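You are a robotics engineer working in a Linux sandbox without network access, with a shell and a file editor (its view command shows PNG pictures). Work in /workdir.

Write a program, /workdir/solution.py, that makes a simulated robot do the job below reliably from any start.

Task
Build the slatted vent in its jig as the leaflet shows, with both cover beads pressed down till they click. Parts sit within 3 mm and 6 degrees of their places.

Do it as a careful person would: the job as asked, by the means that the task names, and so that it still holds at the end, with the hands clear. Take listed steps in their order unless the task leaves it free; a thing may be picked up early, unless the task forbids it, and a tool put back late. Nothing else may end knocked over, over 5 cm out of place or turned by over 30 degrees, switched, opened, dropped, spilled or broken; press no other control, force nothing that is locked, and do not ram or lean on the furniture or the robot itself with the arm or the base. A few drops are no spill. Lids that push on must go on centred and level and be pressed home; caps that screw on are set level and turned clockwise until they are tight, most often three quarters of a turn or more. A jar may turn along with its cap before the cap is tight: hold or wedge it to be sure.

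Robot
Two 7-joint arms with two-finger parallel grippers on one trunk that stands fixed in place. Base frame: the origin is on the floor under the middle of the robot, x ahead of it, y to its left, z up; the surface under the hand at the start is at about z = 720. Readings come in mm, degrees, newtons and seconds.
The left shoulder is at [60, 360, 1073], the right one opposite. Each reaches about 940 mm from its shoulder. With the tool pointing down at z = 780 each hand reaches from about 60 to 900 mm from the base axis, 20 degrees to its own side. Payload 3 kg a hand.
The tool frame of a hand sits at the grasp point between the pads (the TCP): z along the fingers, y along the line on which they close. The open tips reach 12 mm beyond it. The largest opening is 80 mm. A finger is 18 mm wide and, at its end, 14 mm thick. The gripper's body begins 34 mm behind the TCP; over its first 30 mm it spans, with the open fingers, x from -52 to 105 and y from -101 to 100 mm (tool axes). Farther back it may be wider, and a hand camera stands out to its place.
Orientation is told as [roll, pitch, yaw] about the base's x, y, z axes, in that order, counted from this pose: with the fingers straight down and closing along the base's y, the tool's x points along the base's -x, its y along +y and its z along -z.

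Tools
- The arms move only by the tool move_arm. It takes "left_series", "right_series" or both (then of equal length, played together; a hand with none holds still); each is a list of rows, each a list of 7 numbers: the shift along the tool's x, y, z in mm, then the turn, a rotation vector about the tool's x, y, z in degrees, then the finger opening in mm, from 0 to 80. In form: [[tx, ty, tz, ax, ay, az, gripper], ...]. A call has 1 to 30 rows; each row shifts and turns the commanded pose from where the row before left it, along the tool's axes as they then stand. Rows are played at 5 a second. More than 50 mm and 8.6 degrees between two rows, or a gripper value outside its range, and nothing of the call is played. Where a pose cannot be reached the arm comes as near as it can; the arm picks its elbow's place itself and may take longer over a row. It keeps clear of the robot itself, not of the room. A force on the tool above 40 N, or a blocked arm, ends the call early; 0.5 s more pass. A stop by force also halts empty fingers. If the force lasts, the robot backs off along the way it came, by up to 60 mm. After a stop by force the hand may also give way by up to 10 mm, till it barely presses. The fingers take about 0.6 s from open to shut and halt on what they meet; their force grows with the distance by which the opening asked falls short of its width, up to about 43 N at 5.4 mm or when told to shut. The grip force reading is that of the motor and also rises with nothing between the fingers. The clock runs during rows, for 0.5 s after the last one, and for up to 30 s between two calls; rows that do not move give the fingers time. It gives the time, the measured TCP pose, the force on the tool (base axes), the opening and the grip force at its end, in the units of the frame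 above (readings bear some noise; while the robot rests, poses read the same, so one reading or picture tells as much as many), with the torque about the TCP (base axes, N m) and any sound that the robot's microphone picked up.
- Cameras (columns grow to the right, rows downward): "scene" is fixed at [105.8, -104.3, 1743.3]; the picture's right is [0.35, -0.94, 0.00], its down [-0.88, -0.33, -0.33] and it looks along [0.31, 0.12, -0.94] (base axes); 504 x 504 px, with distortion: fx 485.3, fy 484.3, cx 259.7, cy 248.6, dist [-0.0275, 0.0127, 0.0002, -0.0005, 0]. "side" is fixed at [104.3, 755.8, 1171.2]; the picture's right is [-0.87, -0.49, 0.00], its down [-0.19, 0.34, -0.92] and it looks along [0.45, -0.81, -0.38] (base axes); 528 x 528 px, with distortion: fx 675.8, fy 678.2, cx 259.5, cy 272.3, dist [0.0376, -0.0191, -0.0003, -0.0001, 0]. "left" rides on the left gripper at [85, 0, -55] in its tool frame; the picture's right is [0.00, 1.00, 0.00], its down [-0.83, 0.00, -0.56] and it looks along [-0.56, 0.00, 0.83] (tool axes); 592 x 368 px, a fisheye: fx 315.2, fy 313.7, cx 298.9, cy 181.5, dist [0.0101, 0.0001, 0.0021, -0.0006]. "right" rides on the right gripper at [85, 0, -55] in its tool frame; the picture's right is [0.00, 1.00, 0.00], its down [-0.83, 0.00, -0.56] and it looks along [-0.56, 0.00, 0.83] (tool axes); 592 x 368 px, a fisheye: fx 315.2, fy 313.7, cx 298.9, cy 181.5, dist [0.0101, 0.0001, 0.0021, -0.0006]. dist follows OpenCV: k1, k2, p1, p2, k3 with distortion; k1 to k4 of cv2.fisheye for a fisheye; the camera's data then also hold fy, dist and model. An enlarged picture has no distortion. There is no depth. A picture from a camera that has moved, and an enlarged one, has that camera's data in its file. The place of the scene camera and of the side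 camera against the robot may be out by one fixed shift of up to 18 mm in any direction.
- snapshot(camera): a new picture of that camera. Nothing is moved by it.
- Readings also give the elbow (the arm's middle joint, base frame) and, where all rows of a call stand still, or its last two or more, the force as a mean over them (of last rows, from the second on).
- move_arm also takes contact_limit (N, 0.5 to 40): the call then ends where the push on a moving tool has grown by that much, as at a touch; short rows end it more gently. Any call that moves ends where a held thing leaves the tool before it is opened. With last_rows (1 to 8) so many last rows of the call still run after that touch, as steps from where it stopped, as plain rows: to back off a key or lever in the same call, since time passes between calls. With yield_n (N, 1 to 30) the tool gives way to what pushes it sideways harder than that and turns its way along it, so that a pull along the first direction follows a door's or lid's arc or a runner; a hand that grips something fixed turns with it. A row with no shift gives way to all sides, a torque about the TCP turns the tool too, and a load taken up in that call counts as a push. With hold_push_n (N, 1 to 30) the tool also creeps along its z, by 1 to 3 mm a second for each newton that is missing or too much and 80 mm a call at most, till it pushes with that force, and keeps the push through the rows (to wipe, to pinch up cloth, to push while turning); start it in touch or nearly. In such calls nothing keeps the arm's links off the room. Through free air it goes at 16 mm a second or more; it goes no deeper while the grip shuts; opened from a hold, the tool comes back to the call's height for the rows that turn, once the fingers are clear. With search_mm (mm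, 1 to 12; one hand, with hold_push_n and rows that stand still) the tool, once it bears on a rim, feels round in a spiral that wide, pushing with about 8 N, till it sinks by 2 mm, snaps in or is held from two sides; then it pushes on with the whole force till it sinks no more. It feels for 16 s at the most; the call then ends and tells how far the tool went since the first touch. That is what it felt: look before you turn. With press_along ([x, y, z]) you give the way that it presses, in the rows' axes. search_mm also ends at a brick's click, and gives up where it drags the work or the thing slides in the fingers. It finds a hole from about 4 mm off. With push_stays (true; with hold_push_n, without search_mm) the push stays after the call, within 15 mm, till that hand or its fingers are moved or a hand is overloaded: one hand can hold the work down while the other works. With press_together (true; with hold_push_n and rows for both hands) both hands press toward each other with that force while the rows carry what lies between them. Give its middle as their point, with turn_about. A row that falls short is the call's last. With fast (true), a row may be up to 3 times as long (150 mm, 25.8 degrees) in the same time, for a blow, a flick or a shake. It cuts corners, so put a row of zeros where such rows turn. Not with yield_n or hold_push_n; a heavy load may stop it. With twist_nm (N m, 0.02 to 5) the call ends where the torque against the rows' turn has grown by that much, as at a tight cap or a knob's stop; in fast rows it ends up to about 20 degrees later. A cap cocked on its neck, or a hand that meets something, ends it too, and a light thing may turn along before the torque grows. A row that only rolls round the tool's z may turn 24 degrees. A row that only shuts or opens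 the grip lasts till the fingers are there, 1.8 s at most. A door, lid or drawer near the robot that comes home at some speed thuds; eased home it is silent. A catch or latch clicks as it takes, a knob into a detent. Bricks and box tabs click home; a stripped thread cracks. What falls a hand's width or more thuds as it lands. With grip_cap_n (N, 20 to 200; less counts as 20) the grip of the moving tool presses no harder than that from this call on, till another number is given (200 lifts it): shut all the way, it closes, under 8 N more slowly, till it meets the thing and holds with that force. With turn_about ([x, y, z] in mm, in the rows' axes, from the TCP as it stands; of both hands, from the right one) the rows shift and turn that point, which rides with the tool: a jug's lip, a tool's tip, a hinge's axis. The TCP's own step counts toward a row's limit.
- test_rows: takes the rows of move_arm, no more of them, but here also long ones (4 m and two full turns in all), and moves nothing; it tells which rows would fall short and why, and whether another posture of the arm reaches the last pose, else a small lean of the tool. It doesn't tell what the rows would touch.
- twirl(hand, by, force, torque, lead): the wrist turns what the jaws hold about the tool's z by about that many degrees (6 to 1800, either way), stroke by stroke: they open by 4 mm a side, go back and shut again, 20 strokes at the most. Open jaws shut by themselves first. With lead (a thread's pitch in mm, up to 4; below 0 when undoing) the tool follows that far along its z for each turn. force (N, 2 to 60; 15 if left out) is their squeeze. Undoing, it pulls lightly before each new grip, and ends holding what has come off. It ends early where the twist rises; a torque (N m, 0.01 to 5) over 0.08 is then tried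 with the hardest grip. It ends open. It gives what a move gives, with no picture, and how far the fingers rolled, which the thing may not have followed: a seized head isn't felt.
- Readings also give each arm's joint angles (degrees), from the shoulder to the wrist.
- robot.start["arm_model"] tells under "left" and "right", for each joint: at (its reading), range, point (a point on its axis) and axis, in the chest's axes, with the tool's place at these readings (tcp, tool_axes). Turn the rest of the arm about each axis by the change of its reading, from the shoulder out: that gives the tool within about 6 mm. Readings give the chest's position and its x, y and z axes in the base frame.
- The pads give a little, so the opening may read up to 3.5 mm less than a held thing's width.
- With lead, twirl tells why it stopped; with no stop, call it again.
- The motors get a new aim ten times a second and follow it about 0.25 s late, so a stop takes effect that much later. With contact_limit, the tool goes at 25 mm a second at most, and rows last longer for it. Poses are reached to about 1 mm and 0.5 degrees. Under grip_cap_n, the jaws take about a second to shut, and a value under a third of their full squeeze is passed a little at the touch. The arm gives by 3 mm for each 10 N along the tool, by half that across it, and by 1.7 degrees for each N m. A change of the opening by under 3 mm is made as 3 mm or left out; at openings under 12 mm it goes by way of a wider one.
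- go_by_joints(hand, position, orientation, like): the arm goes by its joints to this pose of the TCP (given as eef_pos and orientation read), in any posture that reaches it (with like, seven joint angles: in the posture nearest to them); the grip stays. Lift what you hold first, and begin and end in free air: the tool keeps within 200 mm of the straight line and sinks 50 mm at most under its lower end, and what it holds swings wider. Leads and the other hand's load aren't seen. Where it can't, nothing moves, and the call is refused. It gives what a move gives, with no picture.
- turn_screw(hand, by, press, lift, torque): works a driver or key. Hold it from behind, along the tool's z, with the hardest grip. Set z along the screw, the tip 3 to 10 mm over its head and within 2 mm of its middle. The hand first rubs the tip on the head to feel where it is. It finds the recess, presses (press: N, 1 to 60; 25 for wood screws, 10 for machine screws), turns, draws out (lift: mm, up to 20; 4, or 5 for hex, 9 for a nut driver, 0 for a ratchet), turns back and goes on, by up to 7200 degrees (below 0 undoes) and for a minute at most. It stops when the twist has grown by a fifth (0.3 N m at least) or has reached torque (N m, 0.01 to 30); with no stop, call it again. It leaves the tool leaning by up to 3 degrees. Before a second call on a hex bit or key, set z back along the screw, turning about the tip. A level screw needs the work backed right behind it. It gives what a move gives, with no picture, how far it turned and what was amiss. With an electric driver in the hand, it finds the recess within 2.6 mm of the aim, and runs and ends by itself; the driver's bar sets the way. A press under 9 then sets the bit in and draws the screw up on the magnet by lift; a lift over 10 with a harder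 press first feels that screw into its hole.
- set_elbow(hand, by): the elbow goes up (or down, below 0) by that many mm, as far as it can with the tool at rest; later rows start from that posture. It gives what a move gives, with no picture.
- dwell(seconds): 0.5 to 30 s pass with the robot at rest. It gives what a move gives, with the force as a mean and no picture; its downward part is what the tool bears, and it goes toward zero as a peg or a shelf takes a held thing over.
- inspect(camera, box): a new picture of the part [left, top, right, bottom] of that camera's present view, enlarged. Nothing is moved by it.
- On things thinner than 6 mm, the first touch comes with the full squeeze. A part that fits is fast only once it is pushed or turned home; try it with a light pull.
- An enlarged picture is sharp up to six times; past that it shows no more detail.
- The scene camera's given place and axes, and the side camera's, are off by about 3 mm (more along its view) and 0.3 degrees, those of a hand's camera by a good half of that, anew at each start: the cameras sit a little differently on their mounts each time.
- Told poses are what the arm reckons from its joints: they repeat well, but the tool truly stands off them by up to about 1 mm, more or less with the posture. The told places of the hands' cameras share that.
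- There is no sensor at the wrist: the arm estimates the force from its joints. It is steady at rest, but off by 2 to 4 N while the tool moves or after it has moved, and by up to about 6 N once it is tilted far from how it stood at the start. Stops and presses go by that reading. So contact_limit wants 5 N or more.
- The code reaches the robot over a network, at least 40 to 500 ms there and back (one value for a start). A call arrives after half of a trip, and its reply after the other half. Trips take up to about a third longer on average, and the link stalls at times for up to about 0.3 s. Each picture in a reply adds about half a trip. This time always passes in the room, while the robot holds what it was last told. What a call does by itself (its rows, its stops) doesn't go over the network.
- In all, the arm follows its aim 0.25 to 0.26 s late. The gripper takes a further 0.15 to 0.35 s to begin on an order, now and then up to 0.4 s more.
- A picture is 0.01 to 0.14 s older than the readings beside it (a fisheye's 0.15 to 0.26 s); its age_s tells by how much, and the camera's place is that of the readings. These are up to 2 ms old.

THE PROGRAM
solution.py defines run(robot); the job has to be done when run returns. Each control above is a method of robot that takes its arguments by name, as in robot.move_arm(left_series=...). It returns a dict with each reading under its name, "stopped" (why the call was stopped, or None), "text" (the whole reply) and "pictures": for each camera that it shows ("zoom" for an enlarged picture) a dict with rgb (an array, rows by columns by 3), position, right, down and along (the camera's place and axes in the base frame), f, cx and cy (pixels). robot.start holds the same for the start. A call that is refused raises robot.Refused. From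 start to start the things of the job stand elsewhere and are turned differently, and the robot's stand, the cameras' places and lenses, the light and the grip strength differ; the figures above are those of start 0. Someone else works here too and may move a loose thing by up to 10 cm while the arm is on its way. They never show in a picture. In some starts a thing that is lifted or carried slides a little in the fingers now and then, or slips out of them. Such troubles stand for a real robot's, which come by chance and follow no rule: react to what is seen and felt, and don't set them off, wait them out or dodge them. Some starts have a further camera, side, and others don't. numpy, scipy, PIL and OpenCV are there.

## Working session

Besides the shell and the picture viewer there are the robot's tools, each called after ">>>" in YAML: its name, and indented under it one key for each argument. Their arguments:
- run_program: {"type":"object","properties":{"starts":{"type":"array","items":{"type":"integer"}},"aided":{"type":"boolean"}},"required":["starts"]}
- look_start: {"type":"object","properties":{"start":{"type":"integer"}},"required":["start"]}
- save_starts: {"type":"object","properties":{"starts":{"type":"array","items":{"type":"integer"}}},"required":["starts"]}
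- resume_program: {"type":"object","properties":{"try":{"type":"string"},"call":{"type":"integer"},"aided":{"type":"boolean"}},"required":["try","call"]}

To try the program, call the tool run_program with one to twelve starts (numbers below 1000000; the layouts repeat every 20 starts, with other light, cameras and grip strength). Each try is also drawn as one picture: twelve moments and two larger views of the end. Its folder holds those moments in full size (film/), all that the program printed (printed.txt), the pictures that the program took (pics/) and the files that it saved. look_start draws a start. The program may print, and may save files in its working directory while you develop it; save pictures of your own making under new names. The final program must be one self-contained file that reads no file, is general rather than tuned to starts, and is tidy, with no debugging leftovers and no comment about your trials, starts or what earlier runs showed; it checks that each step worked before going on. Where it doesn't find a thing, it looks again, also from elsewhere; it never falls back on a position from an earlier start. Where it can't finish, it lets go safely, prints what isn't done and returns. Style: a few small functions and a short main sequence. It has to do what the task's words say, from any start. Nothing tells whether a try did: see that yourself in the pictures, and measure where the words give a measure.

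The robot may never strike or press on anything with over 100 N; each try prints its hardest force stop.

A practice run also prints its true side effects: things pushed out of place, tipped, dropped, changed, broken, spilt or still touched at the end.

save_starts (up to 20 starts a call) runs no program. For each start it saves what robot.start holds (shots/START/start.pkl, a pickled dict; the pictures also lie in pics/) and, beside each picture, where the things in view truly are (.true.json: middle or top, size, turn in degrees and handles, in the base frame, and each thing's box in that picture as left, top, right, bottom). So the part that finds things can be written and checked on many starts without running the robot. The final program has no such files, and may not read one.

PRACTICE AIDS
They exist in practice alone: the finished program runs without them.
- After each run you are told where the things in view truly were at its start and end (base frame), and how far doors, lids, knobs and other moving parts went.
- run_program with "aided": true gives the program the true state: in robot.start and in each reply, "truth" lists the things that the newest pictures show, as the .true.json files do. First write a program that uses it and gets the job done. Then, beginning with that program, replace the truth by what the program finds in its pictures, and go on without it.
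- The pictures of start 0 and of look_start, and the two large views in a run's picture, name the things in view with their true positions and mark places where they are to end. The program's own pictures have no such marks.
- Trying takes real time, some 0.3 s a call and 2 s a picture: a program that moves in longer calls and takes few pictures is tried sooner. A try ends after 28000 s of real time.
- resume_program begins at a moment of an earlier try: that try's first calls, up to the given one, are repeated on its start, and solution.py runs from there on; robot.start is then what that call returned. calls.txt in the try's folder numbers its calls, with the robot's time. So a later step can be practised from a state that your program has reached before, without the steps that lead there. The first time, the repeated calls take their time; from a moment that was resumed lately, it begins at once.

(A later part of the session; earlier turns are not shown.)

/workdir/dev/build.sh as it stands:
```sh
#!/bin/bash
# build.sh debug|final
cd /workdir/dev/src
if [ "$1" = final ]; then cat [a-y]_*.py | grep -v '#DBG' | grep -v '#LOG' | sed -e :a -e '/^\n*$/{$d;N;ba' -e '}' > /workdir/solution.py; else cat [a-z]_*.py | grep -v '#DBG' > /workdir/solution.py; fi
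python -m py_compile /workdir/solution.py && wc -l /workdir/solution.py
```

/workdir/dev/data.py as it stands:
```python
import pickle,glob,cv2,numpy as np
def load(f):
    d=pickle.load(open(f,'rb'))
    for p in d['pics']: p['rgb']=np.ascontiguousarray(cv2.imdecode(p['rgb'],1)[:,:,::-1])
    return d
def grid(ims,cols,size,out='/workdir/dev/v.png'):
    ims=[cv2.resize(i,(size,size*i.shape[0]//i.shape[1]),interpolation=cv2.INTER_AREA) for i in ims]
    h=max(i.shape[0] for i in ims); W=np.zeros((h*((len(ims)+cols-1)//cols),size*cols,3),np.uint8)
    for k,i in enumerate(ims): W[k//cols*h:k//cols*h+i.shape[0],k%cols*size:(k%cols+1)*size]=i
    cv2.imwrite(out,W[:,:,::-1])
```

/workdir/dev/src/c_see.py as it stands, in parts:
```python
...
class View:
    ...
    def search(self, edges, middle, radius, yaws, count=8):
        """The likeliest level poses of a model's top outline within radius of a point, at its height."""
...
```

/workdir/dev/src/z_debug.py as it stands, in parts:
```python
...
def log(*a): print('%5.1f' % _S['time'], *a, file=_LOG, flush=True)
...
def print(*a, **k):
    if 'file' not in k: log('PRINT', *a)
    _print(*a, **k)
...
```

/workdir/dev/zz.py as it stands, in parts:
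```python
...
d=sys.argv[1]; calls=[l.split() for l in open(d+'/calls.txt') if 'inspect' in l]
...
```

```bash
cd /workdir; cat dev/fall2.py; echo ------; cat dev/fall.py; echo -----; cat dev/z_drop.py; echo ----; cat dev/lib.py; ls runs | tail -30
```

```text
from lib import *
from fall import cases
def box_edges(size, longest=4.0):
    l, w, h = np.divide(size, 2)
    runs = [((-l, y, z), (l, y, z)) for y, z in product((-w, w), (-h, h))]
    runs += [((x, -w, z), (x, w, z)) for x, z in product((-l, l), (-h, h))]
    runs += [((x, y, -h), (x, y, h)) for x, y in product((-l, l), (-w, w))]
    return np.vstack([line(*run, longest=longest if run[0][0] == run[1][0] else longest*3) for run in runs])

def lines_in(views, middle, radius):
    """Straight edges in space round a point: each one of a picture, at the depth where the other pictures agree."""
    heights = np.array([(z - rise / 2, z + rise / 2) for z in range(TABLE, TABLE + 100, 2) for rise in range(-50, 51, 2)])
    found=[]
    for view in views:
        eye = view.eye[:3, 3]
        for rays in view.segments():
            a, b = eye + rays * (middle[2] - eye[2])
            if norm(b - a) < 35 or norm((a + b) / 2 - middle) > radius: continue
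            ends = eye + rays * (heights[np.abs(np.diff(heights)[:, 0]) < 0.45 * norm(b - a), :, None] - eye[2])
            cuts = np.linspace(ends[:, 0], ends[:, 1], 8, axis=1)
            pieces = np.stack([cuts[:, :-1], cuts[:, 1:]], 2)
            score = np.prod([other.backing(pieces).mean(1) for other in views if other is not view], 0)
            for _ in range(3):
                i=score.argmax()
                if score[i] < 0.5**(len(views)-1): break
                found.append((ends[i],score[i])); score[norm(ends-ends[i],axis=2).max(1)<7]=0
    return found

def boxes_along(views, a, b, size):
    """The likeliest pose of the middle of a box that has one of its long edges on the line a-b."""
    half, edges = np.divide(size, 2), box_edges(size, 7)
    play = half[0] + 2 - norm(b - a) / 2
    if play < 0: return None, 0
    x = (b - a) / norm(b - a); y = np.cross((0, 0, 1), x); y /= norm(y); base=np.transpose([x,y,np.cross(x,y)])
    turns = base @ Rotation.from_euler("xz", list(product(range(0, 360, 6), (0, 180))), degrees=True).as_matrix()
    slides = np.arange(-play, play + 0.1, 3)
    middles = (a + b) / 2 - (turns @ (half * (0, 1, 1)))[:, None] + slides[:, None] * x       # turn, slide, 3
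    placed = np.einsum("tij,pej->tpei", turns, edges)[:, None] + middles[:, :, None, None]
    faces, sides = np.sign(edges.mean(1)) * np.isclose(np.abs(edges.mean(1)), half), np.array([[1,1,0,0],[1,1,0,0],[0,0,1,0],[0,0,0,1.]])[sides_of(edges)]
    score = 1
    for view in views:
        eye = np.einsum("tji,tj->ti", turns, view.eye[:3, 3] - middles[:, len(slides) // 2])
        seen = (faces * eye[:, None] > half).any(-1)[:, None]
        score = score * ((view.backing(placed) * seen) @ sides / (seen @ sides) + 0.1).prod(-1)
    turn, slide = np.unravel_index(score.argmax(), score.shape)
    T = np.eye(4); T[:3, :3], T[:3, 3] = turns[turn], middles[turn, slide]
    return T, score.max() ** (0.25 / len(views)) - 0.1

def depth_in(points, blocks):
    return max(np.minimum(apply(inv(T), points) - a, b - apply(inv(T), points)).min(-1).max() for T, a, b in blocks)

def solid(size): return box_edges(size, 3) - (0,0,size[2]/2)
def find(views, middle, size, built, n=25, truth=None):
    t0=time.time(); L=lines_in(views, middle, 150); t1=time.time()
    L=[l for l in L if any(depth_in(p, built) < -2.5 for p in l[0])]
    B=sorted([boxes_along(views,*l,size) for l,_ in L],key=lambda b:-b[1]); t2=time.time()
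    E=solid(size); out=[]; tried=[]
    for T,s in B:
        if T is None or len(out)>=n: break
        T=T@pose((0,0,size[2]/2)); pts=apply(T,E.mean(1))
        if depth_in(pts,built)>12 or pts[:,2].min()<TABLE-5: continue
        if any(norm(pts.mean(0)-p)<2 for p in tried): continue
        tried.append(pts.mean(0))
        F,q=fit(views,E,T,(3,3,3,5,3,2),size,(2,1,.5,.3)); out.append((F,q,s,depth_in(apply(F,E.mean(1)),built)))
    return out,(len(L),t1-t0,t2-t1,time.time()-t2)
def one(c):
    name,at,A,B,t,al=c; size=(143,6,35) if KIND=='slat' else (250,22,9); jig=A.d['jig']
    built=[block(jig@T,PARTS[n].size) for T,n in A.d['built']]
    out,tm=find([A,B],np.array([*at[:2],765]),size,built)
    mid=lambda T:apply(T,(0,0,-size[2]/2)); err=lambda T:norm(mid(T)-t['centre']); errall=lambda T:min(norm(mid(T)-u['centre']) for u in al)
    good=[(i,f) for i,f in enumerate(out) if err(f[0])<4]; bad=[f for f in out if errall(f[0])>6 and f[3]<8]
    g=max(good,key=lambda x:x[1][1]) if good else None; b=max(bad,key=lambda f:f[1]) if bad else None
    return ' '.join(map(str,(name,'off %.0f'%norm(np.array(t['centre'])[:2]-at[:2]),'z',t['centre'][2],'tilt',t['tilt'],'| rank',good[0][0] if good else '-',np.array(g[1][1:4]) if g else 'MISS','e %.1f'%err(g[1][0]) if g else '','| false',np.array(b[1:4]) if b else None,(mid(b[0])-jig[:3,3]).round() if b else '',np.round(tm))))
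if __name__=='__main__':
    from multiprocessing import Pool
    KIND=sys.argv[1]
    for s in Pool(2).imap(one,cases(KIND)): print(s,flush=True)
------
from lib import *
def box_edges(size):
    l, w, h = np.divide(size, (2, 2, 1))
    posts = [line((x, y, 0), (x, y, -h)) for x in (-l, l) for y in (-w, w)]
    return np.vstack([oblong(-l, l, -w, w), oblong(-l, l, -w, w, -h), *posts])
def unit(v): return v / norm(v, axis=-1, keepdims=True)
def faces(self, length, width, middle, radius, count=30, tries=3000):
    half = radius + length // 2
    maps = np.array([cv2.GaussianBlur(cv2.dilate(m, np.ones((3, 3))), (0, 0), 1) for m in self.edge_maps(middle, half)])
    eye, rng, found = self.eye[:3, 3], np.random.default_rng(0), []
    at_height = lambda rays, z: eye + rays * (z - eye[2]) / rays[..., 2:]
    along, across = np.linspace(-0.45, 0.45, 8), np.array([-0.3, 0, 0.3])
    outline = np.array([*product(along, (-0.5, 0.5)), *product((-0.5, 0.5), across)]) * (length, width)
    grey = cv2.normalize(self.tones.mean(2), None, 0, 255, cv2.NORM_MINMAX, cv2.CV_8U)
    for segment in cv2.createLineSegmentDetector().detect(grey)[0].reshape(-1, 2, 2):
        rays = np.c_[(segment - self.centre) / self.f, (1, 1)] @ self.eye[:3, :3].T
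        a, b = at_height(rays, middle[2])
        if not 0.25 < norm(b - a) / length < 1.2 or norm((a + b) / 2 - middle) > half:
            continue
        z, slope, slide, roll = rng.uniform((TABLE, -0.35, -0.5, 0), (TABLE + 80, 0.35, 0.5, 2 * np.pi), (tries, 4)).T[..., None]
        a, b = at_height(rays[0], z), at_height(rays[1], z + slope * norm(b - a))
        x = unit(b - a)
        level = unit(np.cross((0, 0, 1), x))
        y = np.cos(roll) * level + np.sin(roll) * np.cross(x, level)
        centre = (a + b) / 2 + x * slide * (length + 4 - norm(b - a, axis=1, keepdims=True)) + y * width / 2
        spots = at_height(centre[:, None] + outline @ np.stack([x, y], 1) - eye, middle[2]) - middle + half
        run = spots[:, [14] * 16 + [18] * 3 + [21] * 3] - spots[:, [0] * 16 + [16] * 3 + [19] * 3]
        ways = np.rint(np.arctan2(run[..., 1], run[..., 0]) * 16 / np.pi).astype(int) % 16
        u, v, _ = np.moveaxis(np.clip(np.rint(spots), 0, 2 * half).astype(int), 2, 0)
        s = maps[ways, v, u]
        score = s[:, 0:16:2].mean(1) * s[:, 1:16:2].mean(1) * (s[:, 16:19].mean(1) + 0.2) * (s[:, 19:].mean(1) + 0.2)
        normal = np.cross(x, y); facing = (normal * unit(eye - centre)).sum(1)
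        score *= np.abs(facing) > 0.25
        for i in np.argsort(-score)[:3]:
            T = np.eye(4); k = np.sign(facing[i])
            T[:3] = np.transpose([x[i], k * y[i], k * normal[i], centre[i]])
            found.append((T, score[i]))
    return sorted(found, key=lambda f: -f[1])[:count]
def cases(kind='slat'):
    for d,txt,vs in pickle.load(open('/workdir/dev/drops.pkl','rb')):
        if not txt.startswith(kind): continue
        at=np.array([float(x) for x in txt.split('[')[1].strip(' ]').split()])
        A,B=[view_of(f'{d}/{v}_survey.pkl') for v in vs]
        prev=load(glob.glob(f'{d}/v{int(vs[0][1:])-3:03d}_*.pkl')[0])
        key='slat' if kind=='slat' else 'bead'
        now={tuple(t['centre']):t for t in A.d['truth']+B.d['truth'] if key in t['name']}
        old=[np.array(t['centre']) for f in sorted(glob.glob(d+'/v*_survey.pkl')) if f<f'{d}/{vs[0]}' for t in pickle.load(open(f,'rb'))['truth'] if key in t['name']]
        new=[t for c,t in now.items() if min([norm(np.array(c)-o) for o in old]+[99])>3]
        t=min(new or now.values(),key=lambda t:norm(np.array(t['centre'])[:2]-at[:2]))
        yield d[-7:]+vs[0],at,A,B,t,list(now.values())
if __name__=='__main__':
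    size=(143,35,6); E=box_edges(size); ims=[]
    for name,at,A,B,t,al in cases():
        t0=time.time(); c=faces(A,143,35,np.array([*at[:2],765]),70,60); t1=time.time()
        mid=lambda T:apply(T,(0,0,-3)); err=lambda T:norm(mid(T)-t['centre']); errall=lambda T:min(norm(mid(T)-u['centre']) for u in al)
        fits=[]
        for T,s in c:
            T,qa=A.fit(E,T,(4,4,8,10,6,3),size,(3,2,1,.5,.3)); T2,qb=B.fit(E,T,(3,3,3,5,3,2),size,(2,1,.5,.3)); T3,qa2=A.fit(E,T2,(1,1,1,1,1,1),size,(1,.5,.3))
            fits.append((T3,qa,qb,qa2,s))
        good=[(i,f) for i,f in enumerate(fits) if err(f[0])<5]; bad=[f for f in fits if errall(f[0])>8]
        Q=lambda f:(f[2]*f[3])**.5
        g=max(good,key=lambda x:Q(x[1])) if good else None; b=max(bad,key=Q) if bad else None
        print(name,'off %.0f'%norm(np.array(t['centre'])[:2]-at[:2]),'z',t['centre'][2],'tilt',t['tilt'],'n',len(good),'rank',good[0][0] if good else '-', 'true',np.array(g[1][1:4]) if g else None,'err %.1f'%err(g[1][0]) if g else '','false',np.array(b[1:4]) if b else None, (mid(b[0])-A.d['jig'][:3,3]).round() if b else '','%.1f %.1f'%(t1-t0,time.time()-t1),flush=True)
-----

# ---- drop data collection
import random
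_rng = random.Random()
def _drop(bench, step):
    arm, grip = bench.pick(step, apply(bench.jig, (*step.supply, 0))); part = step.part
    goal = bench.jig @ step.entry @ raised(way_in(part)[0], 4) @ grip
    rows = []
    real = arm.robot.move_arm
    over = bench.jig[2, 3] + 25 + part.size[2] + part.hold
    class Catch:
        def move_arm(s, **k): rows.extend(k[arm.hand + '_series']); return _S['r'] | dict(stopped=None)
    r0 = arm.robot; arm.robot = Catch(); arm.travel(goal, over); arm.robot = r0
    k = _rng.randrange(0, len(rows) - 2)
    rows = rows[:k + 4]
    for r in rows[k:]: r[6] = part.size[1] + 9.0
    arm.opening = part.size[1] + 9.0
    arm.read(arm.robot.move_arm(**{arm.hand + '_series': rows})); bench.taken = None
    at = arm.tool[:3, 3].copy(); log('DROP', part.name, k, at)
    arm.go(rest=4)
    bench.survey(at, 250, bench.blocks()); log('   TRUTH', [(t['name'], t['centre'], t['yaw'], t['tilt']) for t in _S['truth'] if t.get('tilt', 0) not in (0, 40)])
    bench.survey(at + (60, 40, 0), 200, bench.blocks())
def _run(robot):
    bench = Bench(robot); bench.find_jig()
    _rng.seed(int(robot.start['left_eef_pos'][0] * 10))
    steps = list(leaflet()); n = _rng.choice([3, 3, 4, 5, 6])
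    for step in steps[:n]: bench.do(step)
    for step in steps[n:]:
        try: _drop(bench, step)
        except Trouble as t: log('T', t); bench.recover()
----
import sys,glob,pickle,time; sys.path.insert(0,'/workdir/dev')
from data import load,grid
DEBUG={}
for _f in sorted(glob.glob('/workdir/dev/src/[a-y]_*.py')): exec(compile(open(_f).read(),_f,'exec'))
np.set_printoptions(precision=2,suppress=True,linewidth=200)
def vec(T): return np.r_[T[:3,3],turn_of(T)]
def eye_of(p):
    E=np.eye(4); E[:3]=np.array([p[k] for k in('right','down','along','position')]).T; return E
def draw(v,dbgs,k=2):
    im=cv2.resize(v.rgb,None,fx=k,fy=k,interpolation=cv2.INTER_CUBIC)
    for d in dbgs:
        for e,s in zip(d.get('ends',[]),d.get('sup',[])):
            m=(e.mean(0)+.5)*k-.5; cv2.circle(im,tuple(int(x) for x in np.round(m*16)),36,(0,255,0) if s>.4 else (255,0,0),-1,cv2.LINE_AA,4)
    return im
BO=dict(enumerate([(460,40),(510,-10),(510,90),(610,-10),(510,40),(610,-10),(460,-10),(560,40),(610,90),(560,90),(610,90),(560,140),(460,-10),(610,-10),(460,90),(660,40),(510,-10),(460,-10),(510,140),(610,140)]))
def jig_true(s): b=BO[s%20]; return pose((b[0]-60,b[1],773))
_M={}
def old_view(s,f):
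    "calibrated view of the aided data set; returns view, tool pose"
    d=load(f); h=d['hand']
    if (s,h) not in _M:
        r=pickle.load(open(f'/workdir/shots/{s}/start.pkl','rb'))
        told=inv(pose(r[h+'_eef_pos'],r[h+'_orientation'])@DOWN)@eye_of(r['pictures'][h])
        c=[load(g) for g in sorted(glob.glob(f'/workdir/runs/009_start{s}/d*survey.pkl'))[:-1]]
        c=max([x for x in c if x['hand']==h],key=lambda x:x['w'])
        T,q=View(c['pics'][1],told,[]).fit(pad_edges(c['w']),np.eye(4),(3,3,3,.17,.17,.17),blurs=(3,2,1,.5,.25,.15))
        _M[s,h]=told,inv(T)@told
    told,true=_M[s,h]; p=d['pics'][1]; tool=eye_of(p)@inv(told)
    v=View(p,tool@true,hand_blocks(tool,d['w'])); v.rgb=p['rgb']; v.tool=tool; v.d=d
    return v
PARTS={p.name:p for p in (STILE,RAIL,SLAT,BEAD)}
def view_of(f):
    d=load(f); v=View(d['pics'][0],d['eye'],d['blocks']); v.rgb=d['pics'][0]['rgb']; v.d=d; v.tool=d['tool']; return v
014_start1
014_start11
014_start14
014_start16
014_start18
014_start4
014_start7
015_start100
015_start101
015_start103
015_start105
015_start106
015_start108
015_start114
015_start115
015_start116
015_start117
015_start118
015_start119
016_start116
018_start116
018_start118
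018_start122
018_start124
018_start127
018_start129
018_start130
018_start131
018_start132
018_start133
```

View /workdir/start0/pics/000_scene.png

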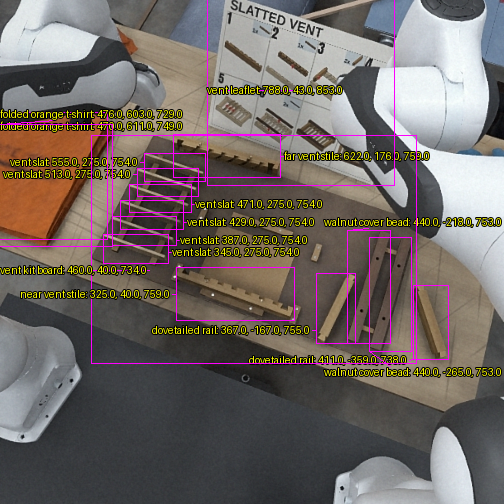

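```bash
cd /workdir; dev/build.sh final; cp solution.py dev/final_v3.py; grep -n DEBUG solution.py
```

```text
629 /workdir/solution.py
```

>>> run_program:
  starts: [140,142,144,147]

```text
start 140: the program ran to its end; ended at 514 s after 328 calls; force stops 0; side effects: none; picture: runs/019_start140/film.png
truly, at the start (base frame, mm): far vent stile middle [622.0, 176.0, 759.0], turned -86.0 degrees; dovetailed rail middle [411.0, -359.0, 738.0], turned -58.0 degrees; dovetailed rail middle [367.0, -167.0, 755.0], turned 82.0 degrees; vent slat middle [345.0, 275.0, 754.0], turned 0.0 degrees; vent slat middle [387.0, 275.0, 754.0], turned 0.0 degrees; vent slat middle [429.0, 275.0, 754.0], turned 0.0 degrees; vent slat middle [471.0, 275.0, 754.0], turned 0.0 degrees; vent slat middle [513.0, 275.0, 754.0], turned 0.0 degrees; vent slat middle [555.0, 275.0, 754.0], turned 0.0 degrees; walnut cover bead middle [440.0, -218.0, 753.0], turned 0.0 degrees; walnut cover bead middle [440.0, -265.0, 753.0], turned 0.0 degrees; vent leaflet middle [788.0, 43.0, 853.0], turned -93.0 degrees; vent kit board middle [460.0, 40.0, 734.0], turned -90.0 degrees; near vent stile middle [325.0, 40.0, 759.0], turned -90.0 degrees; buffing cloth middle [798.0, -364.0, 739.0], its own corners [[778.0, -212.0, 729.0], [787.0, -374.0, 721.0], [846.0, -472.0, 721.0], [724.0, -336.0, 721.0]], 27% lying open; folded orange t-shirt middle [470.0, 611.0, 749.0], turned -89.0 degrees
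truly, at the end (base frame, mm): far vent stile middle [476.0, 40.0, 759.0], turned -90.0 degrees; dovetailed rail middle [400.0, 148.0, 755.0], turned -90.0 degrees; dovetailed rail middle [400.0, -68.0, 755.0], turned -90.0 degrees; vent slat middle [401.0, 55.0, 756.0], turned -90.0 degrees; vent slat middle [400.0, 85.0, 756.0], turned 90.0 degrees; vent slat middle [400.0, -5.0, 756.0], turned 90.0 degrees; vent slat middle [399.0, -35.0, 756.0], turned 90.0 degrees; vent slat middle [400.0, 115.0, 756.0], turned 90.0 degrees; vent slat middle [400.0, 25.0, 756.0], turned 90.0 degrees; walnut cover bead middle [325.0, 40.0, 778.0], turned 90.0 degrees; walnut cover bead middle [476.0, 40.0, 778.0], turned 90.0 degrees; folded orange t-shirt middle [470.0, 611.0, 749.0], turned -89.0 degrees; folded orange t-shirt middle [476.0, 603.0, 729.0], turned -91.0 degrees; orange t-shirt middle [774.0, 619.0, 763.0], its own corners (two of the hem, then the upper outer ends) [[684.0, 595.0, 723.0], [780.0, 630.0, 722.0], [687.0, 509.0, 729.0], [707.0, 676.0, 721.0]], the middle of its top edge [877.0, 588.0, 722.0], 12% lying open
The vent is built.

start 142: the program ran to its end; ended at 443 s after 322 calls; force stops 0; side effects: none; picture: runs/019_start142/film.png
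truly, at the start (base frame, mm): far vent stile middle [665.0, 157.0, 759.0], turned 90.0 degrees; dovetailed rail middle [427.0, -100.0, 755.0], turned -90.0 degrees; dovetailed rail middle [593.0, -100.0, 755.0], turned -90.0 degrees; vent slat middle [395.0, 325.0, 754.0], turned 0.0 degrees; vent slat middle [437.0, 325.0, 754.0], turned 0.0 degrees; vent slat middle [479.0, 325.0, 754.0], turned 0.0 degrees; vent slat middle [521.0, 325.0, 754.0], turned 0.0 degrees; vent slat middle [563.0, 325.0, 754.0], turned 0.0 degrees; vent slat middle [605.0, 325.0, 754.0], turned 0.0 degrees; walnut cover bead middle [490.0, -168.0, 753.0], turned 0.0 degrees; walnut cover bead middle [490.0, -215.0, 753.0], turned 0.0 degrees; vent kit board middle [510.0, 90.0, 734.0], turned -90.0 degrees; near vent stile middle [375.0, 90.0, 759.0], turned -90.0 degrees; folded orange t-shirt middle [520.0, 661.0, 749.0], turned -89.0 degrees; folded orange t-shirt middle [526.0, 653.0, 729.0], turned -91.0 degrees; vent leaflet middle [819.0, 135.0, 853.0], turned -93.0 degrees
truly, at the end (base frame, mm): far vent stile middle [526.0, 90.0, 759.0], turned -90.0 degrees; dovetailed rail middle [451.0, -18.0, 755.0], turned -90.0 degrees; dovetailed rail middle [450.0, 198.0, 755.0], turned -90.0 degrees; vent slat middle [449.0, 104.0, 756.0], turned 90.0 degrees; vent slat middle [450.0, 134.0, 756.0], turned 90.0 degrees; vent slat middle [449.0, 164.0, 756.0], turned 90.0 degrees; vent slat middle [450.0, 14.0, 756.0], turned 90.0 degrees; vent slat middle [449.0, 44.0, 756.0], turned 90.0 degrees; vent slat middle [450.0, 74.0, 756.0], turned 90.0 degrees; walnut cover bead middle [375.0, 89.0, 778.0], turned 90.0 degrees; walnut cover bead middle [526.0, 90.0, 778.0],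 turned 90.0 degrees; folded orange t-shirt middle [520.0, 661.0, 749.0], turned -89.0 degrees; folded orange t-shirt middle [526.0, 653.0, 729.0], turned -91.0 degrees
truly, parts that move: first castor wheel turns from 0 (shut) to 360 (open) degrees: 0 at the start, 0 to 0 on the way, 0 at the end
The vent is built.

start 144: the program ran to its end; ended at 502 s after 322 calls; force stops 0; side effects: none; picture: runs/019_start144/film.png
truly, at the start (base frame, mm): far vent stile middle [610.0, 40.0, 759.0], turned -90.0 degrees; dovetailed rail middle [427.0, -150.0, 755.0], turned -90.0 degrees; dovetailed rail middle [593.0, -150.0, 755.0], turned -90.0 degrees; vent slat middle [395.0, 275.0, 754.0], turned 0.0 degrees; vent slat middle [437.0, 275.0, 754.0], turned 0.0 degrees; vent slat middle [479.0, 275.0, 754.0], turned 0.0 degrees; vent slat middle [521.0, 275.0, 754.0], turned 0.0 degrees; vent slat middle [563.0, 275.0, 754.0], turned 0.0 degrees; vent slat middle [605.0, 275.0, 754.0], turned 0.0 degrees; walnut cover bead middle [490.0, -218.0, 753.0], turned 0.0 degrees; walnut cover bead middle [490.0, -265.0, 753.0], turned 0.0 degrees; vent kit board middle [510.0, 40.0, 734.0], turned -90.0 degrees; near vent stile middle [375.0, 40.0, 759.0], turned -90.0 degrees; vent leaflet middle [824.0, 45.0, 853.0], turned -94.0 degrees
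truly, at the end (base frame, mm): far vent stile middle [526.0, 39.0, 759.0], turned -90.0 degrees; dovetailed rail middle [450.0, -69.0, 755.0], turned -90.0 degrees; dovetailed rail middle [450.0, 148.0, 755.0], turned -90.0 degrees; vent slat middle [450.0, 24.0, 756.0], turned 90.0 degrees; vent slat middle [449.0, 84.0, 756.0], turned 90.0 degrees; vent slat middle [449.0, 114.0, 756.0], turned 90.0 degrees; vent slat middle [449.0, 54.0, 756.0], turned 90.0 degrees; vent slat middle [450.0, -36.0, 756.0], turned 90.0 degrees; vent slat middle [450.0, -6.0, 756.0], turned 90.0 degrees; walnut cover bead middle [375.0, 40.0, 778.0], turned 90.0 degrees; walnut cover bead middle [526.0, 39.0, 778.0], turned 90.0 degrees; folded orange t-shirt middle [520.0, 611.0, 749.0], turned -89.0 degrees; folded orange t-shirt middle [526.0, 603.0, 729.0], turned -91.0 degrees
The vent is built.

start 147: the program ran to its end; ended at 510 s after 371 calls; force stops 1, the hardest at 40 N; side effects: none; picture: runs/019_start147/film.png
truly, at the start (base frame, mm): far vent stile middle [660.0, 40.0, 759.0], turned -90.0 degrees; dovetailed rail middle [477.0, -150.0, 755.0], turned -90.0 degrees; dovetailed rail middle [643.0, -150.0, 755.0], turned -90.0 degrees; vent slat middle [445.0, 275.0, 754.0], turned 0.0 degrees; vent slat middle [487.0, 275.0, 754.0], turned 0.0 degrees; vent slat middle [529.0, 275.0, 754.0], turned 0.0 degrees; vent slat middle [571.0, 275.0, 754.0], turned 0.0 degrees; vent slat middle [613.0, 275.0, 754.0], turned 0.0 degrees; vent slat middle [655.0, 275.0, 754.0], turned 0.0 degrees; walnut cover bead middle [540.0, -218.0, 753.0], turned 0.0 degrees; walnut cover bead middle [540.0, -265.0, 753.0], turned 0.0 degrees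; near vent stile middle [425.0, 40.0, 759.0], turned -90.0 degrees; vent kit board middle [560.0, 40.0, 734.0], turned -90.0 degrees; folded orange t-shirt middle [570.0, 611.0, 749.0], turned -89.0 degrees; folded orange t-shirt middle [576.0, 603.0, 729.0], turned -91.0 degrees; vent leaflet middle [869.0, 39.0, 853.0], turned -98.0 degrees
truly, at the end (base frame, mm): far vent stile middle [576.0, 40.0, 759.0], turned -90.0 degrees; dovetailed rail middle [500.0, -67.0, 755.0], turned -90.0 degrees; dovetailed rail middle [643.0, -177.0, 746.0], turned 10.0 degrees; vent slat middle [445.0, 275.0, 754.0], turned 0.0 degrees; vent slat middle [487.0, 275.0, 754.0], turned 0.0 degrees; vent slat middle [529.0, 275.0, 754.0], turned 0.0 degrees; vent slat middle [571.0, 275.0, 754.0], turned 0.0 degrees; vent slat middle [613.0, 275.0, 754.0], turned 0.0 degrees; vent slat middle [655.0, 275.0, 754.0], turned 0.0 degrees; walnut cover bead middle [540.0, -218.0, 753.0], turned 0.0 degrees; walnut cover bead middle [540.0, -265.0, 753.0], turned 0.0 degrees; folded orange t-shirt middle [570.0, 611.0, 749.0], turned -89.0 degrees; folded orange t-shirt middle [576.0, 603.0, 729.0], turned -91.0 degrees
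right arm stopped: stopped in row 3 (right hand): the held thing left the tool; the commanded pose is now the measured one
no rail is to be seen
no rail is to be seen
left arm stopped: stopped in row 3 (left hand): the force on the tool passed its limit at 40 N (the readings are from after the stop); the commanded pose is now the measured one
no rail is to be seen
no rail is to be seen
Not done: a rail could not be fitted
```

```bash
cd /workdir; ls runs/019_start147/pics | head -40 | tr '\n' ' '; cat dev/zz.py; cat dev/data.py; grep -h SIGHT runs/018_start1*/log.txt | awk '{print $3,$4}' | head -0; python - <<'E'
import glob,re
for f in sorted(glob.glob('/workdir/runs/018_start1*/log.txt')):
    out=[]
    for l in open(f):
        if 'SIGHT' in l:
            m=re.search(r'SIGHT (.*?) \[.*q \[([\d.]+)',l); e=re.search(r'est-true \[(.*?)\]',l)
            bad = e is None or max(abs(float(x)) for x in e.group(1).split())>6
            out.append(m.group(1).split()[-1][:2]+m.group(2)[1:]+('X' if bad else ''))
    print(f[-11:-8],' '.join(out))
E
```

```text
000_left.json 000_left.png 000_right.json 000_right.png 000_scene.json 000_scene.png 000_side.json 000_side.png 008_zoom.json 008_zoom.png 009_zoom.json 009_zoom.png 015_zoom.json 015_zoom.png 019_zoom.json 019_zoom.png 024_zoom.json 024_zoom.png 033_zoom.json 033_zoom.png 036_zoom.json 036_zoom.png 041_zoom.json 041_zoom.png 046_zoom.json 046_zoom.png 055_zoom.json 055_zoom.png 056_zoom.json 056_zoom.png 061_zoom.json 061_zoom.png 068_zoom.json 068_zoom.png 071_zoom.json 071_zoom.png 075_zoom.json 075_zoom.png 079_zoom.json 079_zoom.png import sys,glob,cv2,numpy as np
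from data import grid
d=sys.argv[1]; calls=[l.split() for l in open(d+'/calls.txt') if 'inspect' in l]
zs=sorted(glob.glob(d+'/pics/*_zoom.png')); a,b=map(int,sys.argv[2:4]); ims=[]
for c,z in zip(calls,zs):
    if a<=int(c[0])<=b:
        im=cv2.imread(z)[:,:,::-1].copy(); cv2.putText(im,f'{c[0]} {c[1]}s',(10,40),0,1.3,(255,255,0),3); ims.append(im)
grid(ims,int(sys.argv[4]) if len(sys.argv)>4 else 3,int(sys.argv[5]) if len(sys.argv)>5 else 480)
import pickle,glob,cv2,numpy as np
def load(f):
    d=pickle.load(open(f,'rb'))
    for p in d['pics']: p['rgb']=np.ascontiguousarray(cv2.imdecode(p['rgb'],1)[:,:,::-1])
    return d
def grid(ims,cols,size,out='/workdir/dev/v.png'):
    ims=[cv2.resize(i,(size,size*i.shape[0]//i.shape[1]),interpolation=cv2.INTER_AREA) for i in ims]
    h=max(i.shape[0] for i in ims); W=np.zeros((h*((len(ims)+cols-1)//cols),size*cols,3),np.uint8)
    for k,i in enumerate(ims): W[k//cols*h:k//cols*h+i.shape[0],k%cols*size:(k%cols+1)*size]=i
    cv2.imwrite(out,W[:,:,::-1])
116 st.94 ra.91 ra.84 sl.9 sl.9 sl.9 sl.88 sl.88 sl.85 be.81 be.77Traceback (most recent call last):
  File "<stdin>", line 8, in <module>
AttributeError: 'NoneType' object has no attribute 'group'
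```

```bash
cd /workdir; python - <<'E'
import glob,re
for f in sorted(glob.glob('/workdir/runs/018_start1*/log.txt')):
    out=[]
    for l in open(f):
        if 'SIGHT' in l:
            m=re.search(r'SIGHT (.*?) \[.*q \[([\d.]+)',l); e=re.search(r'est-true \[(.*?)\]',l)
            if not m: continue
            bad = e is None or max(abs(float(x)) for x in e.group(1).split())>6
            out.append(m.group(1).split()[-1][:2]+m.group(2)[1:]+('X' if bad else ''))
    print(f[-11:-8],' '.join(out))
E
cd dev; python zz.py ../runs/019_start147 55 85 3 420
```

```text
116 st.94 ra.91 ra.84 sl.9 sl.9 sl.9 sl.88 sl.88 sl.85 be.81 be.77
118 st.93 st.92 ra.95 ra.86 ra.67X ra.63X ra.6X ra.61X ra.62X ra.68X ra.65X ra.6X ra.61X ra.62X ra.62X ra.64X ra.61X
122 st.85 ra.93 ra.9 ra.94 sl.91 sl.92 sl.93 sl.92 sl.92 sl.92 be.94 be.91
124 st.96 ra.97 ra.91 ra.91 sl.93 sl.93 sl.9 sl.9 sl.89 sl.84 sl.69X sl.66X sl.77X sl.7X sl.65X sl.72X sl.73X sl.62X sl.73X sl.67X sl.63X sl.67X sl.63X sl.66X sl.65X sl.62X sl.6X sl.63X
127 st.97 ra.86 ra.86 ra.86 sl.91 sl.91 sl.9 sl.9 sl.9 sl.89 be.79 be.75
129 st.95 ra.96 ra.87 sl.93 sl.92 sl.92 sl.91 sl.91 sl.9 be.9 be.87
130 st.97 ra.94 ra.87 sl.9 sl.9 sl.9 sl.9 sl.9 sl.87 sl.78X be.94 be.89
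131 st.93 ra.88 ra.88 sl.92 sl.92 sl.91 sl.92 sl.91 sl.91 be.83 be.78
132 st.9 ra.95 ra.92 sl.93 sl.93 sl.93 sl.92 sl.91 sl.9 be.92 be.9
133 st.95 ra.95 ra.88 sl.94 sl.93 sl.94 sl.93 sl.93 sl.91 be.9 be.83
```

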